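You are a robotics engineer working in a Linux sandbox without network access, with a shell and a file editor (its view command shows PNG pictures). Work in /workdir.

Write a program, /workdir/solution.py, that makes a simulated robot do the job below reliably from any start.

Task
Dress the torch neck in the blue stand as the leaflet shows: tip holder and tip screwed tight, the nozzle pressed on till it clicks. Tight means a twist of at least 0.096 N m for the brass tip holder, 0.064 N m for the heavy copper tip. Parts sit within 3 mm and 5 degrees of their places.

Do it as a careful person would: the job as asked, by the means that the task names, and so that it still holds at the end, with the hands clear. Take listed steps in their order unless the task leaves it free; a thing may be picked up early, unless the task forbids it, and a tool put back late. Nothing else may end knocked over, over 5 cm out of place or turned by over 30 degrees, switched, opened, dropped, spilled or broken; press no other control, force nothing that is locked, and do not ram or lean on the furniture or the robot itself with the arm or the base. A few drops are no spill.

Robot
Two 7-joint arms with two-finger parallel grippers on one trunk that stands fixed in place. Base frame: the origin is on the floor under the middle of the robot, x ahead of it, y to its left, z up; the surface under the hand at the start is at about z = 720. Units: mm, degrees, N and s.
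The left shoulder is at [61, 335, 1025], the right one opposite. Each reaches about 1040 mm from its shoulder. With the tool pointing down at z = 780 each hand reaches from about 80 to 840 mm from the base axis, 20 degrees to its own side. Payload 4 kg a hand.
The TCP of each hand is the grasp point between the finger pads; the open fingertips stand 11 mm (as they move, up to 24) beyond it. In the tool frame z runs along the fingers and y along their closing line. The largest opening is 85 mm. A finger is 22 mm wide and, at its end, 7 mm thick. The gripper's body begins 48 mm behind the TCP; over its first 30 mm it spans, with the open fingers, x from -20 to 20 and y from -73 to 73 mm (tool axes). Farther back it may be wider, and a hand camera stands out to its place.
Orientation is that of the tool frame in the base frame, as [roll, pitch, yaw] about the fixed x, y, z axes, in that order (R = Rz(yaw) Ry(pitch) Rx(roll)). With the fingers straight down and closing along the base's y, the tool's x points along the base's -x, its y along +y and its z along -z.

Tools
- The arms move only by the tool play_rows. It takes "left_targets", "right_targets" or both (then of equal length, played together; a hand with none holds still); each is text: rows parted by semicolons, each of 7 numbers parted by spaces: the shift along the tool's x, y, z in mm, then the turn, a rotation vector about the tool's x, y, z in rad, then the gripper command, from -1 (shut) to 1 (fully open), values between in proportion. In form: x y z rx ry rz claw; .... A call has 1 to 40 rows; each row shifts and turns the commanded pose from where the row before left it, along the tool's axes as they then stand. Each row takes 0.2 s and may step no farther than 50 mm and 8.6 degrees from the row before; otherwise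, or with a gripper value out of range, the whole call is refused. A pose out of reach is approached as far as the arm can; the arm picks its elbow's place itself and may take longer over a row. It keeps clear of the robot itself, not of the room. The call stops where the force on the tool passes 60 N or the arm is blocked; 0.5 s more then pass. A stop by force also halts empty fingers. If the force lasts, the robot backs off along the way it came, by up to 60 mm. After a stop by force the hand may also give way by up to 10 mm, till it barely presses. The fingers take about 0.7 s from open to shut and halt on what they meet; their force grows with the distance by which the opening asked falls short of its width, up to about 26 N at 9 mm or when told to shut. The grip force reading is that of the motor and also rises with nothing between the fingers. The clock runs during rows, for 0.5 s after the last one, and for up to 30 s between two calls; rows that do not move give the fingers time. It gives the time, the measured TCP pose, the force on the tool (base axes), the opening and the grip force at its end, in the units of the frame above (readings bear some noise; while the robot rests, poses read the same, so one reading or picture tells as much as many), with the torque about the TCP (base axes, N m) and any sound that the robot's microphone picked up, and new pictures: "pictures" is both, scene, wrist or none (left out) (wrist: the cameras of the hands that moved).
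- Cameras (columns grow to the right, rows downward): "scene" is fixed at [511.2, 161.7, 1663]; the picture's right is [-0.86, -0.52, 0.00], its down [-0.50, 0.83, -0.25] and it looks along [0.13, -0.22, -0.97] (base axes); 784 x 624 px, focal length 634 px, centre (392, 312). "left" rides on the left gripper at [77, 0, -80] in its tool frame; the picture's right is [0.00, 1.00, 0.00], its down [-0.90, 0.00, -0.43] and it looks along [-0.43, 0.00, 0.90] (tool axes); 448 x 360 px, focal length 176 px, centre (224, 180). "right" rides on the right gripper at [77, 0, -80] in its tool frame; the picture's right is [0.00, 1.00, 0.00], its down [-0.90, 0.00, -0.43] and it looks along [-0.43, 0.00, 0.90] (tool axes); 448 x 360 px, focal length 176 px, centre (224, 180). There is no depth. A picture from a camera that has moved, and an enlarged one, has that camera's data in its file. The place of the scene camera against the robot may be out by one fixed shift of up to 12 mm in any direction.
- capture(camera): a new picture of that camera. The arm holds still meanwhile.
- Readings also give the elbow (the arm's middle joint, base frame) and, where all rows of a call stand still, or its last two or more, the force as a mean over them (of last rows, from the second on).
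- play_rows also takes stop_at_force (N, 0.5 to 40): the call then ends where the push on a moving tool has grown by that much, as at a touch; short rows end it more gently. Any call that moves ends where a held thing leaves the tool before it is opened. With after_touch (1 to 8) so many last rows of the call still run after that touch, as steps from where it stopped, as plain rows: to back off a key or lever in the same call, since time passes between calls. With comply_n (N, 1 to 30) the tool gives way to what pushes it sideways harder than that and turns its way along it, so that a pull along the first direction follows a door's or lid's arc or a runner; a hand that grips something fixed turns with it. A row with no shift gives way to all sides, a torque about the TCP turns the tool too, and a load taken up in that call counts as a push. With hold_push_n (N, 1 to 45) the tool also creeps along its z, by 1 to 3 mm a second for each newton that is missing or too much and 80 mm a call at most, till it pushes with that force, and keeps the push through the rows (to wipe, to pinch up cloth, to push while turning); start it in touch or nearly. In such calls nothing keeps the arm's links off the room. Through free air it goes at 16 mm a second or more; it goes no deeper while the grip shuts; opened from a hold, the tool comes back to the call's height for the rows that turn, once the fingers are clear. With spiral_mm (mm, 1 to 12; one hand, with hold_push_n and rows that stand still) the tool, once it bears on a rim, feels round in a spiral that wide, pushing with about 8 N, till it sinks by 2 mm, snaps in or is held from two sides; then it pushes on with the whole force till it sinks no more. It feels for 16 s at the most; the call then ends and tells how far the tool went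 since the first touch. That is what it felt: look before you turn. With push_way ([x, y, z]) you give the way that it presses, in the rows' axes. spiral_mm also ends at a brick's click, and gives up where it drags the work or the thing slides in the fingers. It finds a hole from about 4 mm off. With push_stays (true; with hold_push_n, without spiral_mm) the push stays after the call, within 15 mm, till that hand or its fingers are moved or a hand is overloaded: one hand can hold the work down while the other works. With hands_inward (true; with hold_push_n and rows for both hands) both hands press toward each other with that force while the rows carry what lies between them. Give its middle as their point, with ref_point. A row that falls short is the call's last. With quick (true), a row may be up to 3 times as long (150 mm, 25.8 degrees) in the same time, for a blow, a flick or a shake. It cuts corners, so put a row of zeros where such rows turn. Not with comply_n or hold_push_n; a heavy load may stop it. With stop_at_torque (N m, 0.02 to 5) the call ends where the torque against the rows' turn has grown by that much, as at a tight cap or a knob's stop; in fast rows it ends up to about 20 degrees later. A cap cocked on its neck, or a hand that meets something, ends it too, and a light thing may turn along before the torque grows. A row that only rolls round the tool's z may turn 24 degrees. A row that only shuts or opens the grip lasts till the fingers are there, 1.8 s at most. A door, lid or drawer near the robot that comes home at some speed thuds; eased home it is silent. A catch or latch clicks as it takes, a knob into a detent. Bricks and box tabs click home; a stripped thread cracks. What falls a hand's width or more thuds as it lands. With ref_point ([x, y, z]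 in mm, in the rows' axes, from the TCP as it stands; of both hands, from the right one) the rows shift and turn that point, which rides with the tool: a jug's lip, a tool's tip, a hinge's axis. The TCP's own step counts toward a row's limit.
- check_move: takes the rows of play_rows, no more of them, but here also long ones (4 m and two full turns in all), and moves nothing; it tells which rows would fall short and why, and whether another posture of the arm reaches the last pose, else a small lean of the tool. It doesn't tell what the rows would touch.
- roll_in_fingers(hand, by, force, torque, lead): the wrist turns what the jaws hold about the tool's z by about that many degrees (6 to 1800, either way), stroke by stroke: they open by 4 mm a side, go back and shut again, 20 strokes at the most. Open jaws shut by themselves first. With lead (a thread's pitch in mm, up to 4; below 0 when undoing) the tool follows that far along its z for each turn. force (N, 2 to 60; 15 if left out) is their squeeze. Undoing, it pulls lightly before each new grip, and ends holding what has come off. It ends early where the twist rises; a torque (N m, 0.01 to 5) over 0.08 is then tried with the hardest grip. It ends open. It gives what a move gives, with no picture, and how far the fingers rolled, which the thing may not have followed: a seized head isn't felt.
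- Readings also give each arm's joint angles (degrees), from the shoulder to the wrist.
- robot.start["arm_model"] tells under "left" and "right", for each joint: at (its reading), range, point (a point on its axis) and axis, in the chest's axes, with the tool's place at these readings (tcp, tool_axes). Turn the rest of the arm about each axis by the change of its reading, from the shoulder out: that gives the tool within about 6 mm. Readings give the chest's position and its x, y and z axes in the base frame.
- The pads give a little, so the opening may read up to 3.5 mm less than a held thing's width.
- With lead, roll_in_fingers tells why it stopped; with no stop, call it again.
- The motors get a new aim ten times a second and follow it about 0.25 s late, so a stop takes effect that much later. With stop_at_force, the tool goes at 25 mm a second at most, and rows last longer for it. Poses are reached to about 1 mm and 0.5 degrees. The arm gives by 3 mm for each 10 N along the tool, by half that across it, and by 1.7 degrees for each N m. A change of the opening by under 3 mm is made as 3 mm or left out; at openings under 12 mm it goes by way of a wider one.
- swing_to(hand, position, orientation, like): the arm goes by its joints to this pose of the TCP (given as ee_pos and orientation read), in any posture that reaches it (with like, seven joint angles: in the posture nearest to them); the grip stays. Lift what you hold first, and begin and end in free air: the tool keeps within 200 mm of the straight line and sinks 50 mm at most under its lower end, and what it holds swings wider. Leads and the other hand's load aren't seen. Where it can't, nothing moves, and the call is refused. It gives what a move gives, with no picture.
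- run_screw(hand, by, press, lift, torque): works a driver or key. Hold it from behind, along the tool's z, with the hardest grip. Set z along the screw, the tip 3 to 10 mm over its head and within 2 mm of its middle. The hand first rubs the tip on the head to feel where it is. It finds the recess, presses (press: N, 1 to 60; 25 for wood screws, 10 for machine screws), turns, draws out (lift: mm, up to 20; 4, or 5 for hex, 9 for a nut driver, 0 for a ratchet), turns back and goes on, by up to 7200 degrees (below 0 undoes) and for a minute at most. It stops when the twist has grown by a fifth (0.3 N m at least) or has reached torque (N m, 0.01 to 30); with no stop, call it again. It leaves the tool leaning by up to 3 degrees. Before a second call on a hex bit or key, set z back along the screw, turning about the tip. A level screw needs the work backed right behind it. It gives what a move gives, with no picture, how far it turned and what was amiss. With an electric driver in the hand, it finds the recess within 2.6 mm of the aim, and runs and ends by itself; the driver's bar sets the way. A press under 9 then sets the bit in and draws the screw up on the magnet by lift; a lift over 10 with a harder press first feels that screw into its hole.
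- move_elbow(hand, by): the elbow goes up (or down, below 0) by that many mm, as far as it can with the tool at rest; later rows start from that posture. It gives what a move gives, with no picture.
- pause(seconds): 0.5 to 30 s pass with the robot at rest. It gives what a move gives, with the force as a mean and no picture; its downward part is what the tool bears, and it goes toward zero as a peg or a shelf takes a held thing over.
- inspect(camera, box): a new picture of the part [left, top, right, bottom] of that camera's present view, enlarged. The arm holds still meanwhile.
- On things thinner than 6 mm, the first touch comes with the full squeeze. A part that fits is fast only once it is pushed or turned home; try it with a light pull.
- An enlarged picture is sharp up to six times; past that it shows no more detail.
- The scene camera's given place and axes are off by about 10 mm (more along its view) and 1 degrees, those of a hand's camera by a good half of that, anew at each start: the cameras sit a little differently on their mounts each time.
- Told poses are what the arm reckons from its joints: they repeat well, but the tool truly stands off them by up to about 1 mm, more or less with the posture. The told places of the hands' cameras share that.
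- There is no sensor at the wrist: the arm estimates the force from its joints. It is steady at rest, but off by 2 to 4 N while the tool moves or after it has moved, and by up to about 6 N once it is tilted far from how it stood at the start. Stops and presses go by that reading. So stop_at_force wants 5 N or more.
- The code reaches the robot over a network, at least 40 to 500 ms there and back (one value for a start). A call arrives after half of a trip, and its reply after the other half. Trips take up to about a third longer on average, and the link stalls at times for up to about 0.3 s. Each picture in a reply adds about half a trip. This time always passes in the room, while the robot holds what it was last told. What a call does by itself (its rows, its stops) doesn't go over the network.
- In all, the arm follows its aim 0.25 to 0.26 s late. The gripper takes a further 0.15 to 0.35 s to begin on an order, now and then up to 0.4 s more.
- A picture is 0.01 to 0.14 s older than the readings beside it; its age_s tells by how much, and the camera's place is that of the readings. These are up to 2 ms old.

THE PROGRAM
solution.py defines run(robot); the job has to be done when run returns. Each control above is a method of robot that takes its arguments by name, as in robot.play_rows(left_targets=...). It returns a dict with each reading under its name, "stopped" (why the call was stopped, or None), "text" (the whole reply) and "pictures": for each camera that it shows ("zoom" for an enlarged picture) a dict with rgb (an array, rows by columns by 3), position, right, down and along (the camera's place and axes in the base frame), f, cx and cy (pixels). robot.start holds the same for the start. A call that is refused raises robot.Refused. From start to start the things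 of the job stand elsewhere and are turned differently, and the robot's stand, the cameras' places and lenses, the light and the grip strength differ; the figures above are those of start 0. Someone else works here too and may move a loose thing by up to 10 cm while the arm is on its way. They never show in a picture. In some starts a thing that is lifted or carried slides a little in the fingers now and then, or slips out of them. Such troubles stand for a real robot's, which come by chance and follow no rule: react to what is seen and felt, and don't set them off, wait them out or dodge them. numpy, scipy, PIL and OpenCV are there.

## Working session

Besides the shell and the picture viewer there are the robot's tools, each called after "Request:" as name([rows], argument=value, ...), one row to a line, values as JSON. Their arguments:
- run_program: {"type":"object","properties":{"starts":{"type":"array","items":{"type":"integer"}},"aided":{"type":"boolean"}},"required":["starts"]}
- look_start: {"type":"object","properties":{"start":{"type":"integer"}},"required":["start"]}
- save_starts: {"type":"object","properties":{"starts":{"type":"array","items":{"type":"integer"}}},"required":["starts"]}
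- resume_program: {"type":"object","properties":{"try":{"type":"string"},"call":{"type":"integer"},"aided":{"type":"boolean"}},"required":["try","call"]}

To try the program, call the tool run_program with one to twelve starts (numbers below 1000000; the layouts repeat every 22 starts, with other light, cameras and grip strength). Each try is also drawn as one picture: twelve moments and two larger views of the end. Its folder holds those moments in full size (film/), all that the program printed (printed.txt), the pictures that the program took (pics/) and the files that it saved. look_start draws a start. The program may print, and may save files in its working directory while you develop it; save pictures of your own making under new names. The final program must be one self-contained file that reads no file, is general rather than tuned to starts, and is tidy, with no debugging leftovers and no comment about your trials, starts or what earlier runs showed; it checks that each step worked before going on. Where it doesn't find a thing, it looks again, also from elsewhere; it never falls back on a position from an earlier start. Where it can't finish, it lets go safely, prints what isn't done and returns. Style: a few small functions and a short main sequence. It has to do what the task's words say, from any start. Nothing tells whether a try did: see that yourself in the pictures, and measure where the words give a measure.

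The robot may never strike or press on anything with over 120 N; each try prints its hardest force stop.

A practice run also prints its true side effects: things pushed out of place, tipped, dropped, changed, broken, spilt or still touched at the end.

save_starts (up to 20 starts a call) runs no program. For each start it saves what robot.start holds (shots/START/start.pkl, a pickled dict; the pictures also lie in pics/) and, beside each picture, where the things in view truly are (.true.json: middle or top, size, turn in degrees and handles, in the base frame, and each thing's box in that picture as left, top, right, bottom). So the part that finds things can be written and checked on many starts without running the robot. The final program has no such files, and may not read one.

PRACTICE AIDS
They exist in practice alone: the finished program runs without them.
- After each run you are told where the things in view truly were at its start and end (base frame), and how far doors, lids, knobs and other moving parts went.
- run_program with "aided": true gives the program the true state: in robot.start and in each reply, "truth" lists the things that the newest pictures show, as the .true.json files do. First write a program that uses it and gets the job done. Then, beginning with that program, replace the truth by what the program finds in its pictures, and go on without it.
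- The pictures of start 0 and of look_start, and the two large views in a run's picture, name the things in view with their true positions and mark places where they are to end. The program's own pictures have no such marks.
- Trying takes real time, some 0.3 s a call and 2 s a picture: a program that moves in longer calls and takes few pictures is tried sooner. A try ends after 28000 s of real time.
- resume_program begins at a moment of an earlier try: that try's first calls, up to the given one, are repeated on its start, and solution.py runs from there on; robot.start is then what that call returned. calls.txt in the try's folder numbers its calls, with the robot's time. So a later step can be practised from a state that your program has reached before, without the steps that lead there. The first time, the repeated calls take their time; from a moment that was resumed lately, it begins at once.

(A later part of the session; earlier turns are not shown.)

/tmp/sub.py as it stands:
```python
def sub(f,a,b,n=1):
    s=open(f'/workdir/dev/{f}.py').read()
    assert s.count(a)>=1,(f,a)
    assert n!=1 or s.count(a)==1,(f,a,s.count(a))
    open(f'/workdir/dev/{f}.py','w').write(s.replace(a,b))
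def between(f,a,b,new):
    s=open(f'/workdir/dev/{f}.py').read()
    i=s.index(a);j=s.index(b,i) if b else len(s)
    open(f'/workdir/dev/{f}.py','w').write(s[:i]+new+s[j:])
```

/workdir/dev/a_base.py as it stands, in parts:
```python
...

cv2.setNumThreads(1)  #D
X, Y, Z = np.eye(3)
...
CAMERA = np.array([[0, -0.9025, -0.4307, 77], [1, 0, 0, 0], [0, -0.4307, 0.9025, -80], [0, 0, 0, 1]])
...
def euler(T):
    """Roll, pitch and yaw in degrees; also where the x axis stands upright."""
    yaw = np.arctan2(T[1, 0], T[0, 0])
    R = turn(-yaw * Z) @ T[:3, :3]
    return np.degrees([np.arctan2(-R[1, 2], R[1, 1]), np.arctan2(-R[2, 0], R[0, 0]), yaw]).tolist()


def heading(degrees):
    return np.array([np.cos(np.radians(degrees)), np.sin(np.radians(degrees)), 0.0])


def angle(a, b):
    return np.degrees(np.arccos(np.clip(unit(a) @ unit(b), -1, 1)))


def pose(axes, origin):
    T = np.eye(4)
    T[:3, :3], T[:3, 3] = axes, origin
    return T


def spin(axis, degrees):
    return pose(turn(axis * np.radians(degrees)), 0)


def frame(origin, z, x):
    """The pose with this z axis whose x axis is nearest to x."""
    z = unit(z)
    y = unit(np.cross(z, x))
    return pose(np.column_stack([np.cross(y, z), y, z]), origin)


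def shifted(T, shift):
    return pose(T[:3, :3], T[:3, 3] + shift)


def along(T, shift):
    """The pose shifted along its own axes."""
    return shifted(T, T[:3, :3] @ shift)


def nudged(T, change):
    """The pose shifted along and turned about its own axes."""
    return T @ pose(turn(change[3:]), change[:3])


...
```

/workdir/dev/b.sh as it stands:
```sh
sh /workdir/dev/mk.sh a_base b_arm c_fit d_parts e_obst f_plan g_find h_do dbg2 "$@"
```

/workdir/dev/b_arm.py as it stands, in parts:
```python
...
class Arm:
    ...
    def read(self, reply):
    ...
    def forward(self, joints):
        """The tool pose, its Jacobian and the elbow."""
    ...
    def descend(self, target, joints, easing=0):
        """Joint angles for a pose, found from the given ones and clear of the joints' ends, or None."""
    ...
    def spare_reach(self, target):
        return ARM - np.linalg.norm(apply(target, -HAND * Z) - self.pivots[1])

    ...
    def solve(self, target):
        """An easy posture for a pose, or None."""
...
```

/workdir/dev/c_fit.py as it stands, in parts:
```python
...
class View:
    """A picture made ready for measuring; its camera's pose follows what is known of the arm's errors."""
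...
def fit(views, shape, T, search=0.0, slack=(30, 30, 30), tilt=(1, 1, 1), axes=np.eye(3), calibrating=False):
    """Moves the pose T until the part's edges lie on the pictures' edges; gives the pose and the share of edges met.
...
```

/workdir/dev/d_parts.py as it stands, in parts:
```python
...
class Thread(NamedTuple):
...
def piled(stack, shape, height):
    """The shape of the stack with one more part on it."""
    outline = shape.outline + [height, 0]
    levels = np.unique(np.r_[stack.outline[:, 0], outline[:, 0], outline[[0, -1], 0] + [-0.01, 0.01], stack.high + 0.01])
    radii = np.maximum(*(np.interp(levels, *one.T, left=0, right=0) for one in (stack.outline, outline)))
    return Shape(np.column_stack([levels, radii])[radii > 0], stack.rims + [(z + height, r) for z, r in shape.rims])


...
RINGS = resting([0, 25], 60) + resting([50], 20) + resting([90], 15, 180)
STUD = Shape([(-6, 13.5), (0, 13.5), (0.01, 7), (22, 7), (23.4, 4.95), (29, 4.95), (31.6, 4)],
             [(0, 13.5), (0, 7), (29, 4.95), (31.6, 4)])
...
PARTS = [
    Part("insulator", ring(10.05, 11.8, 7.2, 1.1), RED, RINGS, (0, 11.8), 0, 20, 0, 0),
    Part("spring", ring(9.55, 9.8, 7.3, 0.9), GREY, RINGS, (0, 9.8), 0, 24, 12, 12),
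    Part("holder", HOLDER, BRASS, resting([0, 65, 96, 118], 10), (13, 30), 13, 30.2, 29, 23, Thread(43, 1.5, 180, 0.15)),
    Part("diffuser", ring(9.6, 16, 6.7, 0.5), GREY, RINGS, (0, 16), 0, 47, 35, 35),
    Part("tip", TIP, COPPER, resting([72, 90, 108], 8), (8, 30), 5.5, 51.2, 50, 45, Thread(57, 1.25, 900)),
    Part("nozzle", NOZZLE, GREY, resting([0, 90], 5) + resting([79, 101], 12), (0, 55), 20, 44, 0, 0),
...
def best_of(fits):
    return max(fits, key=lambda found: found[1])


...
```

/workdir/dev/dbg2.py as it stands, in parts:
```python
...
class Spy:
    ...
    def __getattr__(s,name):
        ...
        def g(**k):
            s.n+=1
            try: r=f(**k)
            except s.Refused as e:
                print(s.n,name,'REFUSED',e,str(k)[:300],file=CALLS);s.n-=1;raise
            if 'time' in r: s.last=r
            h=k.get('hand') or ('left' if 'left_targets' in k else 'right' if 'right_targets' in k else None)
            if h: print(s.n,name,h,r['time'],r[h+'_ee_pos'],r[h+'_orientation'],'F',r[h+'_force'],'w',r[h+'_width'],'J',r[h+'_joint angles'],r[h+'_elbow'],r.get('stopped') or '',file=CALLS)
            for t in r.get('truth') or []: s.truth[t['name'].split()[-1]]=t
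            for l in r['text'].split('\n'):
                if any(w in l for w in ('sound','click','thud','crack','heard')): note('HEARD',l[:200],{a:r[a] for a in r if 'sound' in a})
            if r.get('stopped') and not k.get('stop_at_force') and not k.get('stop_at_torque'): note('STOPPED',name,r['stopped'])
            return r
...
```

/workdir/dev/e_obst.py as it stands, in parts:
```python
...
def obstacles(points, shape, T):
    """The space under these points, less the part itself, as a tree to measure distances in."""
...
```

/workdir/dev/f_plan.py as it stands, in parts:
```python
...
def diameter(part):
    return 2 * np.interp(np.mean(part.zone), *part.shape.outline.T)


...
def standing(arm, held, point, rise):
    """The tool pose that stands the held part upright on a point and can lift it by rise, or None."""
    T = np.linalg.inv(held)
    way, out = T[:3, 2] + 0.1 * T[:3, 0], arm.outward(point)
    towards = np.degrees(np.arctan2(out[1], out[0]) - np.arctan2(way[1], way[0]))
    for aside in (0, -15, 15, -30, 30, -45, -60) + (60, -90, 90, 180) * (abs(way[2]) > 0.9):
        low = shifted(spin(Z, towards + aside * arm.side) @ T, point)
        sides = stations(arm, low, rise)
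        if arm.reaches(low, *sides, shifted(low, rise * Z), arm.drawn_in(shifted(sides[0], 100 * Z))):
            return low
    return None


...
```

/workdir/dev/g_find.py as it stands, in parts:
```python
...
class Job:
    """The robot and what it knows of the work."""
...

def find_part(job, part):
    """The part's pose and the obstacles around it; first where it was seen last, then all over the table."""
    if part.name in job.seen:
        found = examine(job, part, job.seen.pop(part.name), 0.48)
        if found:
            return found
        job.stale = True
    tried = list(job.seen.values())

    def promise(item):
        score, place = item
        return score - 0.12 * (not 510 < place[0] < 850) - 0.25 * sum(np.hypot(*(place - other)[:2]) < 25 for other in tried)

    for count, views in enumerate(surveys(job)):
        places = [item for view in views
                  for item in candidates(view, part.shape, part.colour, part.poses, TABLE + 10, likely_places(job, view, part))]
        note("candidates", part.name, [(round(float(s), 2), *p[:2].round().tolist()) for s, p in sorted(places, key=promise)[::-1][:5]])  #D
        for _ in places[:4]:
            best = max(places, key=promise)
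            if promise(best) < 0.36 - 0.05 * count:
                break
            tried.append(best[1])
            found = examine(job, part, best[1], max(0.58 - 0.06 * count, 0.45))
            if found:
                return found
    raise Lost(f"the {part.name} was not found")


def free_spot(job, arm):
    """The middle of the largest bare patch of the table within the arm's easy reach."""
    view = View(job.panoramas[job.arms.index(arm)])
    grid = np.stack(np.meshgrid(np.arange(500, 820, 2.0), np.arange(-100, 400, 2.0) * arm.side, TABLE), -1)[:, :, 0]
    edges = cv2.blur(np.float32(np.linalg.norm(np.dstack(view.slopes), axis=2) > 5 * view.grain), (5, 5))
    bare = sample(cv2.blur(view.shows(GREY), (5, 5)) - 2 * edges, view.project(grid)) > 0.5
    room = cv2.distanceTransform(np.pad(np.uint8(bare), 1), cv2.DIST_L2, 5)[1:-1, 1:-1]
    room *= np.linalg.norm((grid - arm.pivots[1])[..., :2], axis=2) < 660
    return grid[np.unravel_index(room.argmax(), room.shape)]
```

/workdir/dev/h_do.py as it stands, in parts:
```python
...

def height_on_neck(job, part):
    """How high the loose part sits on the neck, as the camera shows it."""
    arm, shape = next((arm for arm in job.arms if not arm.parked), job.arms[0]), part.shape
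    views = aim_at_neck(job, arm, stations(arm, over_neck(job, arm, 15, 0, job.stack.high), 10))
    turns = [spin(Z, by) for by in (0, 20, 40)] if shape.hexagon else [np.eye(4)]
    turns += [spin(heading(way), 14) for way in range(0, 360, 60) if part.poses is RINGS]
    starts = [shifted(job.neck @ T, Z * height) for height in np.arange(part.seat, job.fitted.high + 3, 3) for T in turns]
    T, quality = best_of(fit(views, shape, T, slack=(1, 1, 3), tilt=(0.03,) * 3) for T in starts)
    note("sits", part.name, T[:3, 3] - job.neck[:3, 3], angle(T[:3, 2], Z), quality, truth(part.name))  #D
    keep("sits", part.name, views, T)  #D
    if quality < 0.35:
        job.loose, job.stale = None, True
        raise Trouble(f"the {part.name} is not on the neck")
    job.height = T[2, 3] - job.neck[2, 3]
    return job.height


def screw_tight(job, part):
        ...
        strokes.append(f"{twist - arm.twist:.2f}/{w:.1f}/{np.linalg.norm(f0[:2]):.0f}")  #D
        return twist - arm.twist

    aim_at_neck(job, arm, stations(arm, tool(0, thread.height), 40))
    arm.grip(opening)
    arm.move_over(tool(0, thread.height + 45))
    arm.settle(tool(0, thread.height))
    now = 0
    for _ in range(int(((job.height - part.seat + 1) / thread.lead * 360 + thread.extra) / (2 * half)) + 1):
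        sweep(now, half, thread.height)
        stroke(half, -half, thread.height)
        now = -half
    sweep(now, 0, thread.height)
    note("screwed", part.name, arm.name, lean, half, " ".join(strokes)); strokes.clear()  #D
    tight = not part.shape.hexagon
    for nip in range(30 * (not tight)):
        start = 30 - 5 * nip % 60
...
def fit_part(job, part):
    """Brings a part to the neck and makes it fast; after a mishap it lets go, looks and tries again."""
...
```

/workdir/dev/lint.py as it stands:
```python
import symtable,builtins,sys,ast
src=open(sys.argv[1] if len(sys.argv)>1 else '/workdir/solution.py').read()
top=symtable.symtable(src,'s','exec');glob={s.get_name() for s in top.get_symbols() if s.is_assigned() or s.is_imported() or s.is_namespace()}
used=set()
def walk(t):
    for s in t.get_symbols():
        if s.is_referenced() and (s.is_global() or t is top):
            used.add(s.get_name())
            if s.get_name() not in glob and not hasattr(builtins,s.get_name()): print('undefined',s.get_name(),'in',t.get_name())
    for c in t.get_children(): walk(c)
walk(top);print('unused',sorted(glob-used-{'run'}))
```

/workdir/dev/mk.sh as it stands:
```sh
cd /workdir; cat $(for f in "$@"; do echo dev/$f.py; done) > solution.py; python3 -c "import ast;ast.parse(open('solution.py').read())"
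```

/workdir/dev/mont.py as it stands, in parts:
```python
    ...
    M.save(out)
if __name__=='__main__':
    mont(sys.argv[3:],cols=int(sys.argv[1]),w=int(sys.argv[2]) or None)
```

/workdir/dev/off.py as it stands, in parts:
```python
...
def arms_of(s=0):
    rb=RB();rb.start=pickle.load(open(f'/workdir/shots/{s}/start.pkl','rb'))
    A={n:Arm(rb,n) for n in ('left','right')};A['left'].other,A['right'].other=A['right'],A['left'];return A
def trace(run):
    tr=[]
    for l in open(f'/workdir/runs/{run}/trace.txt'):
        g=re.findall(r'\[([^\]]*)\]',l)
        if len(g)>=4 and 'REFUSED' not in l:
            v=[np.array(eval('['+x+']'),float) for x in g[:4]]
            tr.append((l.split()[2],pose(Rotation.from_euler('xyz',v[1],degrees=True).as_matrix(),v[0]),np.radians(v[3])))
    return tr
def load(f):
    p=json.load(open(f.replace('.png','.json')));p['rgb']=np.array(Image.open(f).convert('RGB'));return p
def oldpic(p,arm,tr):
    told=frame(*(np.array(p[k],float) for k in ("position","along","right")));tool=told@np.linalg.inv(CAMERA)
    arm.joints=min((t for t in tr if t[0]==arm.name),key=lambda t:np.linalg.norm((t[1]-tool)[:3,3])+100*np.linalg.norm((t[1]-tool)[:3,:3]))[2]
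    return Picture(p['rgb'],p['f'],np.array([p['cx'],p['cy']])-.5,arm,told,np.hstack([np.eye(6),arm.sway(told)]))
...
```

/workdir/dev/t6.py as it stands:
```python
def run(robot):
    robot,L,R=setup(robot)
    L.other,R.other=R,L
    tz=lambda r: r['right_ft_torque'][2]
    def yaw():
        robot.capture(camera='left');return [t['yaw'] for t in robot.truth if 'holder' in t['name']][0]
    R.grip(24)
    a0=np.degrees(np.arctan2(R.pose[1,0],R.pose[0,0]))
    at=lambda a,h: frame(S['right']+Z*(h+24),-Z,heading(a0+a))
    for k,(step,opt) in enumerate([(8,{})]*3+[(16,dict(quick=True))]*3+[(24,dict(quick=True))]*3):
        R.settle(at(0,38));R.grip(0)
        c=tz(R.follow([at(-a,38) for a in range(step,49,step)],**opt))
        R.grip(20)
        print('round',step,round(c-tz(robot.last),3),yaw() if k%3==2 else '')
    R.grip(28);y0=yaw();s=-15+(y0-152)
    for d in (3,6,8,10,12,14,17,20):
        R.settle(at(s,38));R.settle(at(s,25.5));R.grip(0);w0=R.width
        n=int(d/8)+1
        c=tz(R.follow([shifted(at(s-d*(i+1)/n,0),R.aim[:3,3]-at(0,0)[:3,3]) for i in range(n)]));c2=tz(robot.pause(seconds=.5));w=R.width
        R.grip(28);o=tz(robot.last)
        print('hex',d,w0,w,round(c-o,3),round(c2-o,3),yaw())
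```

```bash
cd /workdir; python3 - <<'E'
exec(open('/tmp/sub.py').read())
sub('h_do','int(((job.height - part.seat + 1) / thread.lead * 360 + thread.extra) / (2 * half)) + 1','int(((part.perch - part.seat) / thread.lead * 360 + thread.extra) / (2 * half))')
sub('d_parts','Thread(43, 1.5, 180, 0.15)','Thread(43, 1.5, 360, 0.15)')
sub('d_parts','Thread(57, 1.25, 900)','Thread(57, 1.25, 1080)')
E
cat > /tmp/sits.py <<'E'
exec(open('/workdir/dev/off.py').read())
ERR=pickle.load(open('/tmp/err26.pkl','rb'))
COL={(3,'left'):798.19,(3,'right'):796.86,(10,'left'):796.81,(10,'right'):797.12,(5,'left'):797.38,(8,'left'):796.16,(9,'left'):797.4,(9,'right'):797.16,(2,'left'):798.11}
for s in (3,10,5,8,9):
    run=f'026_start{s}';A=arms_of(s);tr=trace(run)
    for f in sorted(glob.glob(f'/workdir/runs/{run}/k*_sits_*.pkl')):
        d=pickle.load(open(f,'rb'));arm=A[d['views'][0]['hand']];arm.errors=ERR[s,arm.name];views=[View(oldpic(p,arm,tr)) for p in d['views']]
        k=[p.name for p in PARTS].index(f.split('_')[-1][:-4]);part=PARTS[k];shape=part.shape;fitted=STUD
        for p in PARTS[:k]: fitted=piled(fitted,p.shape,p.seat)
        th=d['truth']['centre'][2]-797-shape.high/2
        h=part.perch if abs(th-part.perch)<abs(th-part.seat) else part.seat
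        t0=time.time()
        N,qn=fit(views,piled(fitted,shape,h),pose(np.eye(3),np.r_[d['T'][:2,3],COL[s,arm.name]]),5,slack=(3,3,.01),tilt=(.001,)*3)
        turns = [spin(Z, by) for by in (0, 20, 40)] if shape.hexagon else [np.eye(4)]
        turns += [spin(heading(way), 14) for way in range(0, 360, 60) if part.poses is RINGS]
        starts = [shifted(N @ T, Z * height) for height in np.arange(part.seat, fitted.high + 3, 3) for T in turns]
        T, quality = best_of(fit(views, shape, T, slack=(1, 1, 3), tilt=(0.03,) * 3) for T in starts)
        print(s,f.split('/')[-1],'neck',N[:3,3],round(qn,2),'sits',T[:3,3]-N[:3,3],round(angle(T[:3,2],Z)),round(quality,2),'truth',d['truth']['centre'],round(th,1),d['truth'].get('tilt'),round(time.time()-t0))
E
python3 /tmp/sits.py
```

```text
3 k0184_sits_insulator.pkl neck [632.9   39.62 798.19] 0.85 sits [ 0.13 -0.33  0.58] 1 0.7 truth [632.0, 39.0, 804.0] 1.1 0 3
3 k0282_sits_spring.pkl neck [632.72  39.47 798.19] 0.73 sits [-0.26 -0.22 11.88] 1 0.72 truth [632.0, 39.0, 815.0] 13.1 0 2
3 k0351_sits_holder.pkl neck [633.03  39.38 798.19] 0.62 sits [ 0.05  0.09 28.24] 0 0.76 truth [632.0, 39.0, 841.0] 29.0 0 1
3 k0399_sits_holder.pkl neck [633.01  39.36 798.19] 0.59 sits [ 0.03  0.2  25.41] 0 0.75 truth [632.0, 39.0, 838.0] 26.0 0 1
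3 k0468_sits_holder.pkl neck [633.27  39.28 798.19] 0.6 sits [-0.14  0.08 21.92] 0 0.76 truth [633.0, 39.0, 835.0] 23.0 0 1
3 k0535_sits_diffuser.pkl neck [632.13  39.44 796.86] 0.71 sits [-0.21  0.11 35.44] 1 0.72 truth [632.0, 39.0, 841.0] 36.0 0 2
3 k0669_sits_tip.pkl neck [632.22  39.53 796.86] 0.62 sits [ 0.11  0.02 49.15] 0 0.79 truth [633.0, 39.0, 866.0] 50.0 0 0
10 k0183_sits_insulator.pkl neck [ 645.81 -131.15  796.81] 0.77 sits [ 0.42 -0.11  1.17] 1 0.65 truth [646.0, -132.0, 804.0] 1.1 0 3
10 k0287_sits_spring.pkl neck [ 645.86 -130.85  796.81] 0.61 sits [-0.04 -0.08 15.4 ] 15 0.54 truth [646.0, -131.0, 819.0] 17.1 15 3
10 k0355_sits_spring.pkl neck [ 645.23 -132.14  797.12] 0.71 sits [-0.51 -0.43 16.71] 15 0.75 truth [646.0, -131.0, 819.0] 17.1 14 2
10 k0437_sits_holder.pkl neck [ 646.29 -130.97  796.81] 0.56 sits [-0.28  0.07 28.34] 0 0.75 truth [645.0, -131.0, 841.0] 29.0 0 1
10 k0556_sits_holder.pkl neck [ 645.29 -132.09  797.12] 0.72 sits [ 0.02  0.03 22.64] 0 0.84 truth [645.0, -131.0, 835.0] 23.0 0 1
10 k0621_sits_diffuser.pkl neck [ 645.18 -131.95  797.12] 0.68 sits [ 0.07  0.32 34.95] 1 0.7 truth [645.0, -131.0, 841.0] 36.0 0 2
10 k0757_sits_tip.pkl neck [ 645.36 -132.03  797.12] 0.58 sits [-0.12 -0.05 48.98] 1 0.76 truth [645.0, -131.0, 866.0] 50.0 0 0
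5 k0186_sits_insulator.pkl neck [738.03 143.26 797.38] 0.74 sits [ 0.13 -0.61  1.21] 1 0.66 truth [738.0, 143.0, 804.0] 1.1 180 4
5 k0339_sits_spring.pkl neck [737.91 142.93 797.38] 0.69 sits [ 0.18  0.04 12.77] 2 0.73 truth [738.0, 143.0, 815.0] 13.1 0 2
5 k0417_sits_holder.pkl neck [737.99 142.99 797.38] 0.54 sits [-0.03  0.04 28.03] 0 0.74 truth [738.0, 143.0, 841.0] 29.0 0 1
5 k0614_sits_holder.pkl neck [736.49 144.74 797.38] 0.63 sits [ 0.2   0.01 22.82] 0 0.71 truth [737.0, 145.0, 835.0] 23.0 0 1
5 k0620_sits_holder.pkl neck [736.38 145.   797.38] 0.59 sits [ 0.17 -0.   22.61] 0 0.72 truth [737.0, 145.0, 835.0] 23.0 0 1
5 k0825_sits_holder.pkl neck [734.8  146.78 797.38] 0.63 sits [ 0.11 -0.02 22.95] 0 0.74 truth [735.0, 147.0, 835.0] 23.0 0 1
8 k0185_sits_insulator.pkl neck [730.44  28.97 796.16] 0.81 sits [ 0.08 -0.2   1.34] 1 0.78 truth [730.0, 29.0, 804.0] 1.1 0 3
8 k0285_sits_spring.pkl neck [730.36  28.95 796.16] 0.77 sits [ 0.14 -0.04 12.8 ] 1 0.74 truth [730.0, 29.0, 815.0] 13.1 0 2
8 k0364_sits_holder.pkl neck [730.37  28.89 796.16] 0.68 sits [ 0.06 -0.   28.92] 0 0.77 truth [730.0, 29.0, 841.0] 29.0 0 1
8 k0412_sits_holder.pkl neck [725.47  27.73 796.16] 0.61 sits [-0.02 -0.02 28.18] 1 0.78 truth [725.0, 28.0, 840.0] 28.0 0 1
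9 k0183_sits_insulator.pkl neck [651.96  -4.59 797.4 ] 0.85 sits [-0.09 -0.24  0.83] 1 0.75 truth [651.0, -5.0, 804.0] 1.1 0 3
9 k0248_sits_spring.pkl neck [651.87  -4.53 797.4 ] 0.84 sits [ 0.03 -0.01 12.55] 0 0.78 truth [651.0, -5.0, 815.0] 13.1 0 2
9 k0326_sits_holder.pkl neck [652.09  -4.4  797.4 ] 0.68 sits [-0.06 -0.02 28.86] 0 0.76 truth [651.0, -5.0, 841.0] 29.0 0 1
9 k0384_sits_holder.pkl neck [651.58  -4.36 797.16] 0.53 sits [ 0.06  0.07 27.2 ] 0 0.75 truth [651.0, -5.0, 840.0] 28.0 0 1
9 k0541_sits_holder.pkl neck [651.39  -4.43 797.16] 0.63 sits [ 0.05  0.07 22.86] 0 0.77 truth [651.0, -5.0, 835.0] 23.0 0 1
9 k0592_sits_holder.pkl neck [651.36  -4.5  797.16] 0.62 sits [ 0.06  0.03 22.64] 0 0.79 truth [651.0, -5.0, 835.0] 23.0 0 1
9 k0668_sits_holder.pkl neck [651.33  -4.47 797.16] 0.62 sits [ 0.03  0.05 22.51] 0 0.78 truth [652.0, -5.0, 835.0] 23.0 0 1
```

```bash
cd /workdir; python3 - <<'E'
exec(open('/tmp/sub.py').read())
sub('a_base','cv2.setNumThreads(1)  #D','cv2.setNumThreads(1); import ctypes; ctypes.CDLL("libc.so.6").mallopt(-3, 4 << 20); ctypes.CDLL("libc.so.6").mallopt(-1, 16 << 20)  #D')
E
sed -i 's/job.stale=False/job.stale=False;job.seen={}/; s/for part in PARTS:/for part in PARTS[:3]:/' /tmp/mem.py; python3 /tmp/mem.py; free -m; cat /sys/fs/cgroup/memory.max /sys/fs/cgroup/memory.events 2>/dev/null; df -h /workdir | tail -1; du -sh /workdir/runs
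```

```text
start 85 85 0.4
pano 229 100 0.9
[0.07 0.09]
pano 241 111 1.2
[0.08 0.09]
(np.float32(0.70879656), array([631.64,  40.05, 809.8 ]))
neck 311 112 3.6
[(0.86, 523.0, 323.0), (0.75, 443.0, 439.0), (0.58, 855.0, -477.0), (0.47, 882.0, -469.0)]
insulator 311 112 6.8
[(0.86, 587.0, -70.0), (0.82, 736.0, 202.0), (0.81, 861.0, 233.0), (0.8, 589.0, -71.0)]
spring 312 113 17.9
[(0.7, 628.0, 286.0), (0.33, 875.0, 498.0), (0.32, 881.0, 387.0), (0.24, 874.0, 410.0)]
holder 312 122 21.3
[580. 182. 720.]
free 312 115 21.6
identify 312 205 26.1
relief 312 218 29.1
               total        used        free      shared  buff/cache   available
Mem:            3984         370        3438          13         400        3614
Swap:              0           0           0
/dev/vda        252G  3.7G   78G   5% /
2.3G	/workdir/runsTraceback (most recent call last):
  File "/tmp/mem.py", line 21, in <module>
    g=choose_grasp(A['left'],PARTS[2],T,tree,job.on_neck(29),job.rise(PARTS[2]));print(g.cost,g.direct);rss('grasp')
  File "<string>", line 807, in choose_grasp
  File "<string>", line 787, in grasps
  File "<string>", line 768, in ways_to_hold
  File "<string>", line 738, in standing
TypeError: can't multiply sequence by non-int of type 'numpy.bool'
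```

```bash
cd /workdir; python3 - <<'E'
exec(open('/tmp/sub.py').read())
sub('f_plan','''    for aside in (0, -15, 15, -30, 30, -45, -60) + (60, -90, 90, 180) * (abs(way[2]) > 0.9):''','''    for aside in (0, -15, 15, -30, 30, -45, -60) + ((60, -90, 90, 180) if abs(way[2]) > 0.9 else ()):''')
E
cat > dev/mock.py <<'E'
import os;os.environ['MODS']='a_base b_arm c_fit d_parts e_obst f_plan g_find h_do'
exec(open('/workdir/dev/off.py').read())
strokes=[];LIMIT=1e9
class SPY: n=0
def note(*a): print('   ',*[round(float(v),2) if isinstance(v,(float,np.floating)) else v for v in a]) if a[0] in os.environ.get('SHOW','grasp trouble').split() else 0
truth=lambda n:0
import traceback
tb=lambda:traceback.format_exc()[-600:]
class Mock:
    class Refused(Exception): pass
    def __init__(s,k):
        s.start=pickle.load(open(f'/workdir/shots/{k}/start.pkl','rb'));s.A=arms_of(k);s.w={'left':85,'right':85};s.t=0;s.n=0;s.width=20;s.floor=None
        for a in s.A.values(): a.joints=a.solve(frame(np.array([480,400*a.side,1000.]),-Z,X));a.pose=a.forward(a.joints)[0]
        s.start={**s.start,**s.reply()}
    def reply(s,stopped=None):
        s.n+=1;r=dict(stopped=stopped,text='click',time=s.t)
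        for n,a in s.A.items():
            r.update({n+'_ee_pos':a.pose[:3,3],n+'_orientation':euler(a.pose),n+'_joint angles':np.degrees(a.joints),n+'_force':[0,0,0],n+'_ft_torque':[0,0,.2*(s.w[n]<22)],n+'_width':s.w[n]})
        return r
    def play_rows(s,left_targets=None,right_targets=None,**k):
        n='left' if left_targets else 'right';a=s.A[n];rows=[np.array(r.split(),float) for r in (left_targets or right_targets).split(';')]
        assert len(rows)<=40
        for r in rows:
            assert np.linalg.norm(r[:3])<=50 and np.degrees(np.linalg.norm(r[3:6]))<=8.6,r
            a.pose=nudged(a.pose,r[:6]);s.t+=.2
            j=a.descend(a.pose,a.joints)
            if j is None: print('      !! unreachable',n,a.pose[:3,3],round(a.spare_reach(a.pose)),np.degrees(a.joints).round(),' '.join(f.name for f in traceback.extract_stack()[-6:-1]))
            else: a.joints=j
        s.w[n]=(r[6]+1)*42.5 or s.width;s.t+=.7
        return s.reply()
    def swing_to(s,hand,position,orientation,like):
        a=s.A[hand];a.pose=pose(Rotation.from_euler('xyz',orientation,degrees=True).as_matrix(),position);a.joints=np.radians(like);s.t+=3;return s.reply()
    def pause(s,seconds): s.t+=seconds;return s.reply()
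    def inspect(s,camera,box):
        C=s.A[camera].pose@CAMERA;s.t+=.4
        return dict(pictures=dict(zoom=dict(rgb=np.zeros((8,8,3),np.uint8)+100,position=C[:3,3],along=C[:3,2],right=C[:3,0],f=800,cx=4,cy=4)))
def fit(views,shape,T,*a,**k): return T,.9
POSES=pickle.load(open('/workdir/dev/poses.pkl','rb'))
def dry(k,neck=None):
    rb=Mock(k);job=Job(rb)
    stud=pickle.load(open(f'/workdir/dev/mounts{k}.pkl','rb'))['left'][1];stud=stud[:3,3] if stud.ndim==2 else stud
    job.neck=pose(np.eye(3),stud if neck is None else neck);print('start',k,job.neck[:3,3])
    G=globals();G['free_spot']=lambda job,arm:np.array([600,120*arm.side,720.])
    def find_part(job,part):
        T=POSES[k][part.name];rb.width=diameter(part)
        if part.name in job.seen:
            a=next(a for a in job.arms if not a.parked);T=along(a.aim,25*Z)@np.linalg.inv(a.grasp.tool)@a.grasp.part;T=shifted(T,5*Z)
            return T,cKDTree([0*Z])
        f=f'/tmp/rel{k}{part.name}.npy'
        return T,obstacles(np.load(f),part.shape,T) if os.path.exists(f) else cKDTree([0*Z])
    G['find_part']=find_part
    real=height_on_neck
    def hon(job,part):
        h=job.height;real(job,part);job.height=h;return h
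    G['height_on_neck']=hon
    try:
        for part in PARTS: print('  ',part.name);fit_part(job,part)
    except Lost as e: print(e)
    G['height_on_neck']=real
    print('calls',rb.n,'time',round(rb.t))
if __name__=='__main__':
    for k in sys.argv[1:]: dry(int(k))
E
time python3 dev/mock.py 0 2 2>&1 | cut -c1-200 | head -80
```

```text
start 0 [639.3  -53.3  797.43]
   insulator
    grasp [('left', 1.03, True, 6, 6)]
   spring
    grasp [('left', 1.34, True, 4, 6)]
   holder
    grasp [('left', 0.98, True, 6, 90)]
   diffuser
    grasp [('right', 0.73, True, 1, 0)]
   tip
    grasp [('right', 1.53, True, 1, 90)]
      !! unreachable right [533.  -52.7 884. ] 445 [-27.  89. -47. 134.  40. -77.  59.] fetch set_on aim_at_neck move follow
      !! unreachable right [533.  -52.7 887. ] 446 [-27.  89. -47. 134.  40. -77.  59.] fetch set_on move_over move follow
   nozzle
    grasp [('right', 1.96, True, 0, 90)]
      !! unreachable right [532.24 -53.35 899.67] 453 [-23.  93. -47. 135.  39. -82.  64.] fetch set_on move_over move follow
      !! unreachable right [532.24 -53.35 927.33] 464 [-23.  93. -47. 135.  39. -82.  64.] fetch set_on move_over move follow
      !! unreachable right [532.24 -53.35 955.  ] 473 [-23.  93. -47. 135.  39. -82.  64.] fetch set_on move_over move follow
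      !! unreachable right [545.27 -55.31 955.  ] 461 [-23.  93. -47. 135.  39. -82.  64.] fetch set_on move_over move follow
      !! unreachable right [558.29 -57.26 955.  ] 450 [-23.  93. -47. 135.  39. -82.  64.] fetch set_on move_over move follow
calls 379 time 805
start 2 [706.29  51.94 798.56]
   insulator
    grasp [('left', 1.03, True, 6, 6)]
   spring
    grasp [('left', 2.72, True, 12, 12)]
   holder
    grasp [('left', 1.38, True, 6, 90)]
   diffuser
    grasp [('right', 1.66, True, 20, 20)]
   tip
    grasp [('right', 0.43, True, 1, 90)]
   nozzle
    grasp [('right', 0.79, True, 6, 84)]
calls 440 time 896
real	0m47.691s
user	0m47.547s
sys	0m0.099s
```

```bash
cd /workdir; (python3 dev/mock.py 1 3 4 5 6 > /tmp/m1.txt 2>&1 &  python3 dev/mock.py 7 8 9 10 11 > /tmp/m2.txt 2>&1; wait); cat /tmp/m1.txt /tmp/m2.txt | cut -c1-180 | awk '/unreach/{c++; if(c>2) next} !/unreach/{c=0} {printf "%s%s", (/^   [a-z]/||/^start/||/unreach/||/calls/)?"\n":"", $0}'; sh dev/b.sh; python3 dev/lint.py
```

```text
start 1 [ 635.67 -127.78  798.13]
   insulator    grasp [('left', 1.23, True, 13, 12)]
   spring    grasp [('left', 1.72, True, 13, 12)]
   holder    grasp [('left', 4.31, False, 21, 90)]Trying again with the holder: the left arm can't reach [855. 181. 868.]    trouble the left arm can't reach [855. 181. 868.] 0 Traceback (most recent call last):  File "<string>", line 1335, in fit_part  File "<string>", line 1303, in fetch  File "<string>", line 1016, in pick_up  File "<string>", line 298, in swingTrouble: the left arm can't reach [855. 181. 868.]    grasp [('left', 4.31, False, 21, 90)]Trying again with the holder: the fingers missed the holder    trouble the fingers missed the holder 0 Traceback (most recent call last):  File "<string>", line 1335, in fit_part  File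 "<string>", line 1303, in fetch  File "<string>", line 1044, in pick_upTrouble: the fingers missed the holder    grasp [('left', 5.31, False, 21, 90)]Trying again with the holder: the left arm can't reach [855. 181. 868.]    trouble the left arm can't reach [855. 181. 868.] 0 Traceback (most recent call last):  File "<string>", line 1335, in fit_part  File "<string>", line 1303, in fetch  File "<string>", line 1016, in pick_up  File "<string>", line 298, in swingTrouble: the left arm can't reach [855. 181. 868.]    grasp [('left', 5.31, False, 21, 90)]Trying again with the holder: the fingers missed the holder    trouble the fingers missed the holder 0 Traceback (most recent call last):  File "<string>", line 1335, in fit_part  File "<string>", line 1303, in fetch  File "<string>", line 1044, in pick_upTrouble: the fingers missed the holder    grasp [('left', 5.37, False, 12, 96)]    grasp [('left', 0.93, True, 7, 90)]
   diffuser    grasp [('right', 0.61, True, 0, 0)]
   tip    grasp [('right', 0.85, True, 1, 90)]
   nozzle    grasp [('right', 2.76, False, 25, 120)]    grasp [('right', 0.65, True, 20, 84)]
      !! unreachable right [ 607.22 -126.37  920.63] 24 [ 19.  58.  -6.  39.   6. 103.   3.] fit_part fetch pick_up move follow
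      !! unreachable right [ 538.34 -134.62  918.6 ] 446 [-11.  61.  -3. 135.  58. -90.  15.] fetch set_on move_over move follow
calls 461 time 968
start 3 [633.47  39.61 797.34]
   insulator    grasp [('left', 0.91, True, 0, 0)]
   spring    grasp [('left', 1.25, True, 1, 0)]
   holder    grasp [('left', 1.16, True, 6, 90)]
      !! unreachable left [637.54 106.92 874.1 ] 295 [-51. 110. -80. 106. 102.  -3.  10.] fetch set_on move_over move follow
      !! unreachable left [633.8   94.29 874.1 ] 299 [-51. 110. -80. 106. 102.  -3.  10.] fetch set_on move_over move follow
   diffuser    grasp [('right', 0.61, True, 0, 0)]
   tip    grasp [('right', 3.92, False, 6, 84), ('left', 6.73, False, 45, 90)]    grasp [('right', 0.43, True, 0, 90)]
   nozzle    grasp [('right', 3.31, True, 46, 45), ('left', 3.31, True, 46, 45)]
calls 398 time 845
start 4 [638.99 -11.02 797.42]
   insulator    grasp [('left', 0.91, True, 0, 0)]
   spring    grasp [('left', 1.64, True, 12, 12)]
   holder    grasp [('left', 1.26, True, 12, 84)]
   diffuser    grasp [('right', 2.45, True, 1, 90)]
      !! unreachable right [549.54 -12.91 872.  ] 417 [  -3.   85.  -41.  131.   22. -105.   50.] fetch set_on aim_at_neck move follow
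      !! unreachable right [535.88  11.53 872.  ] 412 [  -3.   85.  -41.  131.   22. -105.   50.] fetch set_on aim_at_neck move follow
   tip    grasp [('right', 0.56, True, 1, 90)]
      !! unreachable right [548.67 -13.4  886.  ] 424 [  -3.   83.  -42.  133.   20. -105.   50.] fetch set_on aim_at_neck move follow
      !! unreachable right [535.    11.04 886.  ] 419 [  -3.   83.  -42.  133.   20. -105.   50.] fetch set_on aim_at_neck move follow
   nozzle    grasp [('right', 1.51, True, 0, 90)]
      !! unreachable right [549.54 -12.91 872.  ] 417 [  -2.   85.  -40.  131.   21. -105.   49.] fetch set_on aim_at_neck move follow
      !! unreachable right [535.88  11.53 872.  ] 412 [  -2.   85.  -40.  131.   21. -105.   49.] fetch set_on aim_at_neck move follow
calls 394 time 848
start 5 [738.05 142.41 797.43]
   insulator    grasp [('left', 1.4, True, 20, 20)]Trying again with the insulator: the left arm can't reach [897. 448. 865.]    trouble the left arm can't reach [897. 448. 865.] 0 Traceback (most recent call last):  File "<string>", line 1335, in fit_part  File "<string>", line 1303, in fetch  File "<string>", line 1016, in pick_up  File "<string>", line 298, in swingTrouble: the left arm can't reach [897. 448. 865.]    grasp [('left', 1.4, True, 20, 20)]
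   spring    grasp [('left', 1.36, True, 6, 6)]
   holder    grasp [('left', 0.93, True, 6, 90)]
   diffuser    grasp [('right', 3.2, True, 45, 45), ('left', 3.2, True, 45, 45)]
   tip    grasp [('right', 0.43, True, 1, 90)]
   nozzle    grasp [('right', 6.56, False, 47, 135), ('left', 6.56, False, 47, 135)]    grasp [('right', 0.45, True, 5, 84)]
calls 462 time 942
start 6 [638.9   61.42 798.61]
   insulator    grasp [('left', 0.91, True, 0, 0)]
   spring    grasp [('left', 1.24, True, 0, 0)]
   holder    grasp [('left', 0.93, True, 6, 90)]
      !! unreachable left [640.96 128.82 874.1 ] 302 [-53. 109. -79. 106. 104.  -4.   8.] fetch set_on move_over move follow
      !! unreachable left [637.6  116.08 874.1 ] 307 [-53. 109. -79. 106. 104.  -4.   8.] fetch set_on move_over move follow
   diffuser    grasp [('right', 0.8, True, 6, 6)]
   tip    grasp [('right', 4.29, False, 20, 90), ('left', 4.44, False, 30, 90)]Trying again with the tip: the fingers missed the tip    trouble the fingers missed the tip 0 Traceback (most recent call last):  File "<string>", line 1335, in fit_part  File "<string>", line 1303, in fetch  File "<string>", line 1044, in pick_upTrouble: the fingers missed the tip    grasp [('right', 4.29, False, 20, 90), ('left', 4.44, False, 30, 90)]Trying again with the tip: the fingers missed the tip    trouble the fingers missed the tip 0 Traceback (most recent call last):  File "<string>", line 1335, in fit_part  File "<string>", line 1303, in fetch  File "<string>", line 1044, in pick_upTrouble: the fingers missed the tip    grasp [('right', 5.29, False, 20, 90), ('left', 5.44, False, 30, 90)]Trying again with the tip: the fingers missed the tip    trouble the fingers missed the tip 0 Traceback (most recent call last):  File "<string>", line 1335, in fit_part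  File "<string>", line 1303, in fetch  File "<string>", line 1044, in pick_upTrouble: the fingers missed the tip    grasp [('right', 5.29, False, 20, 90), ('left', 5.44, False, 30, 90)]Trying again with the tip: the fingers missed the tip    trouble the fingers missed the tip 0 Traceback (most recent call last):  File "<string>", line 1335, in fit_part  File "<string>", line 1303, in fetch  File "<string>", line 1044, in pick_upTrouble: the fingers missed the tip    grasp [('right', 6.29, False, 20, 90), ('left', 6.44, False, 30, 90)]Trying again with the tip: the fingers missed the tip    trouble the fingers missed the tip 0 Traceback (most recent call last):  File "<string>", line 1335, in fit_part  File "<string>", line 1303, in fetch  File "<string>", line 1044, in pick_upTrouble: the fingers missed the tip    grasp [('right', 6.29, False, 20, 90), ('left', 6.44, False, 30, 90)]Trying again with the tip: the fingers missed the tip    trouble the fingers missed the tip 0 Traceback (most recent call last):  File "<string>", line 1335, in fit_part  File "<string>", line 1303, in fetch  File "<string>", line 1044, in pick_upTrouble: the fingers missed the tip    grasp [('right', 7.29, False, 20, 90), ('left', 7.44, False, 30, 90)]Trying again with the tip: the fingers missed the tip    trouble the fingers missed the tip 0 Traceback (most recent call last):  File "<string>", line 1335, in fit_part  File "<string>", line 1303, in fetch  File "<string>", line 1044, in pick_upTrouble: the fingers missed the tip    grasp [('right', 7.29, False, 20, 90), ('left', 7.44, False, 30, 90)]Trying again with the tip: the fingers missed the tip    trouble the fingers missed the tip 0 Traceback (most recent call last):  File "<string>", line 1335, in fit_part  File "<string>", line 1303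, in fetch  File "<string>", line 1044, in pick_upTrouble: the fingers missed the tip    grasp [('right', 8.29, False, 20, 90), ('left', 8.44, False, 30, 90)]Trying again with the tip: the fingers could not get at the tip    trouble the fingers could not get at the tip 0 Traceback (most recent call last):  File "<string>", line 1335, in fit_part  File "<string>", line 1298, in fetch  File "<string>", line 1104, in roll_clearTrouble: the fingers could not get at the tipthe tip could not be fitted
calls 299 time 585
start 7 [700.46 -43.01 797.55]
   insulator    grasp [('left', 1.21, True, 12, 12)]
   spring    grasp [('left', 2.45, True, 30, 30)]
      !! unreachable left [646.8  247.6  920.49] 20 [ 16.  60.  -3.  38.  24. 103.  44.] fit_part fetch pick_up move follow
   holder    grasp [('left', 3.83, False, 6, 90), ('right', 4.44, False, 31, 90)]Trying again with the holder: the fingers missed the holder    trouble the fingers missed the holder 0 Traceback (most recent call last):  File "<string>", line 1335, in fit_part  File "<string>", line 1303, in fetch  File "<string>", line 1044, in pick_upTrouble: the fingers missed the holder    grasp [('left', 3.83, False, 6, 90), ('right', 4.44, False, 31, 90)]Trying again with the holder: the left arm can't reach [796. 144. 847.]    trouble the left arm can't reach [796. 144. 847.] 0 Traceback (most recent call last):  File "<string>", line 1335, in fit_part  File "<string>", line 1303, in fetch  File "<string>", line 1016, in pick_up  File "<string>", line 298, in swingTrouble: the left arm can't reach [796. 144. 847.]    grasp [('left', 4.44, False, 31, 90), ('right', 4.44, False, 31, 90)]Trying again with the holder: the fingers missed the holder    trouble the fingers missed the holder 0 Traceback (most recent call last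):  File "<string>", line 1335, in fit_part  File "<string>", line 1303, in fetch  File "<string>", line 1044, in pick_upTrouble: the fingers missed the holder    grasp [('left', 4.44, False, 31, 90), ('right', 4.44, False, 31, 90)]Trying again with the holder: the fingers missed the holder    trouble the fingers missed the holder 0 Traceback (most recent call last):  File "<string>", line 1335, in fit_part  File "<string>", line 1303, in fetch  File "<string>", line 1044, in pick_upTrouble: the fingers missed the holder    grasp [('left', 4.83, False, 6, 90), ('right', 5.44, False, 31, 90)]Trying again with the holder: the fingers missed the holder    trouble the fingers missed the holder 0 Traceback (most recent call last):  File "<string>", line 1335, in fit_part  File "<string>", line 1303, in fetch  File "<string>", line 1044, in pick_upTrouble: the fingers missed the holder    grasp [('left', 4.83, False, 6, 90), ('right', 5.44, False, 31, 90)]Trying again with the holder: the left arm can't reach [796. 144. 847.]    trouble the left arm can't reach [796. 144. 847.] 0 Traceback (most recent call last):  File "<string>", line 1335, in fit_part  File "<string>", line 1303, in fetch  File "<string>", line 1016, in pick_up  File "<string>", line 298, in swingTrouble: the left arm can't reach [796. 144. 847.]    grasp [('left', 5.44, False, 31, 90), ('right', 5.44, False, 31, 90)]Trying again with the holder: the fingers missed the holder    trouble the fingers missed the holder 0 Traceback (most recent call last):  File "<string>", line 1335, in fit_part  File "<string>", line 1303, in fetch  File "<string>", line 1044, in pick_upTrouble: the fingers missed the holder    grasp [('left', 5.44, False, 31, 90), ('right', 5.44, False, 31, 90)]Trying again with the holder: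 the fingers missed the holder    trouble the fingers missed the holder 0 Traceback (most recent call last):  File "<string>", line 1335, in fit_part  File "<string>", line 1303, in fetch  File "<string>", line 1044, in pick_upTrouble: the fingers missed the holder    grasp [('left', 5.83, False, 6, 90), ('right', 6.44, False, 31, 90)]Trying again with the holder: the fingers missed the holder    trouble the fingers missed the holder 0 Traceback (most recent call last):  File "<string>", line 1335, in fit_part  File "<string>", line 1303, in fetch  File "<string>", line 1044, in pick_upTrouble: the fingers missed the holderthe holder could not be fitted
calls 168 time 299
start 8 [730.14  28.68 796.84]
   insulator    grasp [('left', 1.21, True, 12, 12)]
   spring    grasp [('left', 1.68, True, 12, 60)]
   holder    grasp [('left', 1.32, True, 6, 90)]
   diffuser    grasp [('right', 2.02, True, 30, 30)]
   tip    grasp [('right', 1.77, True, 20, 70)]Trying again with the tip: the right arm can't reach [ 751. -125.  865.]    trouble the right arm can't reach [ 751. -125.  865.] 0 Traceback (most recent call last):  File "<string>", line 1335, in fit_part  File "<string>", line 1303, in fetch  File "<string>", line 1016, in pick_up  File "<string>", line 298, in swingTrouble: the right arm can't reach [ 751. -125.  865.]    grasp [('right', 2.42, False, 0, 90)]    grasp [('right', 0.42, True, 0, 90)]
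   nozzle    grasp [('right', 1.09, True, 2, 84)]
calls 467 time 954
start 9 [651.54  -5.15 797.61]
   insulator    grasp [('left', 0.91, True, 0, 0)]Trying again with the insulator: the left arm can't reach [616. 217. 845.]    trouble the left arm can't reach [616. 217. 845.] 0 Traceback (most recent call last):  File "<string>", line 1335, in fit_part  File "<string>", line 1303, in fetch  File "<string>", line 1016, in pick_up  File "<string>", line 298, in swingTrouble: the left arm can't reach [616. 217. 845.]    grasp [('left', 0.91, True, 0, 0)]
   spring    grasp [('left', 1.24, True, 0, 0)]
   holder    grasp [('left', 1.21, True, 7, 70)]
   diffuser    grasp [('right', 0.91, True, 12, 12)]
   tip    grasp [('right', 0.77, True, 7, 84)]
   nozzle    grasp [('right', 1.89, True, 5, 84)]
calls 384 time 823
start 10 [ 646.8  -130.42  797.24]
   insulator    grasp [('left', 1.21, True, 12, 12)]
   spring    grasp [('left', 1.89, True, 18, 60)]
   holder    grasp [('left', 0.93, True, 6, 90)]
   diffuser    grasp [('right', 1.16, True, 6, 6)]
   tip    grasp [('right', 2.74, False, 6, 96)]    grasp [('right', 0.43, True, 0, 90)]
   nozzle    grasp [('right', 3.51, False, 6, 90), ('left', 4.36, False, 30, 120)]    grasp [('right', 0.46, True, 6, 84)]
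      !! unreachable right [ 544.83 -141.25  919.33] 437 [-12.  61.  -3. 134.  58. -89.  14.] fetch set_on move_over move follow
      !! unreachable right [ 544.83 -141.25  944.91] 442 [-12.  61.  -3. 134.  58. -89.  14.] fetch set_on move_over move follow
calls 428 time 909
start 11 [ 753.93 -140.03  797.31]
   insulator    grasp [('left', 1.5, True, 30, 30)]
   spring    grasp [('left', 1.79, True, 45, 45)]
   holder    grasp [('left', 0.92, True, 6, 90)]
   diffuser    grasp [('right', 0.93, True, 13, 12)]
      !! unreachable right [ 744.17 -210.12  955.54] 58 [ 11.  51.  -6.  46.   8.  72. 164.] fetch set_on aim_at_neck move follow
   tip    grasp [('right', 0.43, True, 0, 90)]
   nozzle    grasp [('right', 30.64, False, 21, 96)]Trying again with the nozzle: the fingers could not get at the nozzle    trouble the fingers could not get at the nozzle 0 Traceback (most recent call last):  File "<string>", line 1335, in fit_part  File "<string>", line 1298, in fetch  File "<string>", line 1104, in roll_clearTrouble: the fingers could not get at the nozzle    grasp [('right', 30.64, False, 21, 96)]Trying again with the nozzle: the fingers could not get at the nozzle    trouble the fingers could not get at the nozzle 0 Traceback (most recent call last):  File "<string>", line 1335, in fit_part  File "<string>", line 1298, in fetch  File "<string>", line 1104, in roll_clearTrouble: the fingers could not get at the nozzle    grasp [('right', 30.64, False, 21, 96)]Trying again with the nozzle: the fingers could not get at the nozzle    trouble the fingers could not get at the nozzle 0 Traceback (most recent call last):  File "<string>", line 1335, in fit_part  File "<string>", line 1298, in fetch  File "<string>", line 1104, in roll_clearTrouble: the fingers could not get at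 the nozzle    grasp [('right', 30.64, False, 21, 96)]Trying again with the nozzle: the fingers could not get at the nozzle    trouble the fingers could not get at the nozzle 0 Traceback (most recent call last):  File "<string>", line 1335, in fit_part  File "<string>", line 1298, in fetch  File "<string>", line 1104, in roll_clearTrouble: the fingers could not get at the nozzle    grasp [('right', 30.64, False, 21, 96)]Trying again with the nozzle: the fingers could not get at the nozzle    trouble the fingers could not get at the nozzle 0 Traceback (most recent call last):  File "<string>", line 1335, in fit_part  File "<string>", line 1298, in fetch  File "<string>", line 1104, in roll_clearTrouble: the fingers could not get at the nozzle    grasp [('right', 30.64, False, 21, 96)]Trying again with the nozzle: the fingers could not get at the nozzle    trouble the fingers could not get at the nozzle 0 Traceback (most recent call last):  File "<string>", line 1335, in fit_part  File "<string>", line 1298, in fetch  File "<string>", line 1104, in roll_clearTrouble: the fingers could not get at the nozzle    grasp [('right', 30.64, False, 21, 96)]Trying again with the nozzle: the fingers could not get at the nozzle    trouble the fingers could not get at the nozzle 0 Traceback (most recent call last):  File "<string>", line 1335, in fit_part  File "<string>", line 1298, in fetch  File "<string>", line 1104, in roll_clearTrouble: the fingers could not get at the nozzle    grasp [('right', 30.64, False, 21, 96)]Trying again with the nozzle: the fingers could not get at the nozzle    trouble the fingers could not get at the nozzle 0 Traceback (most recent call last):  File "<string>", line 1335, in fit_part  File "<string>", line 1298, in fetch  File "<string>", line 1104, in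 roll_clearTrouble: the fingers could not get at the nozzle    grasp [('right', 30.64, False, 21, 96)]Trying again with the nozzle: the fingers could not get at the nozzle    trouble the fingers could not get at the nozzle 0 Traceback (most recent call last):  File "<string>", line 1335, in fit_part  File "<string>", line 1298, in fetch  File "<string>", line 1104, in roll_clearTrouble: the fingers could not get at the nozzlethe nozzle could not be fitted
calls 408 time 902unused []
```

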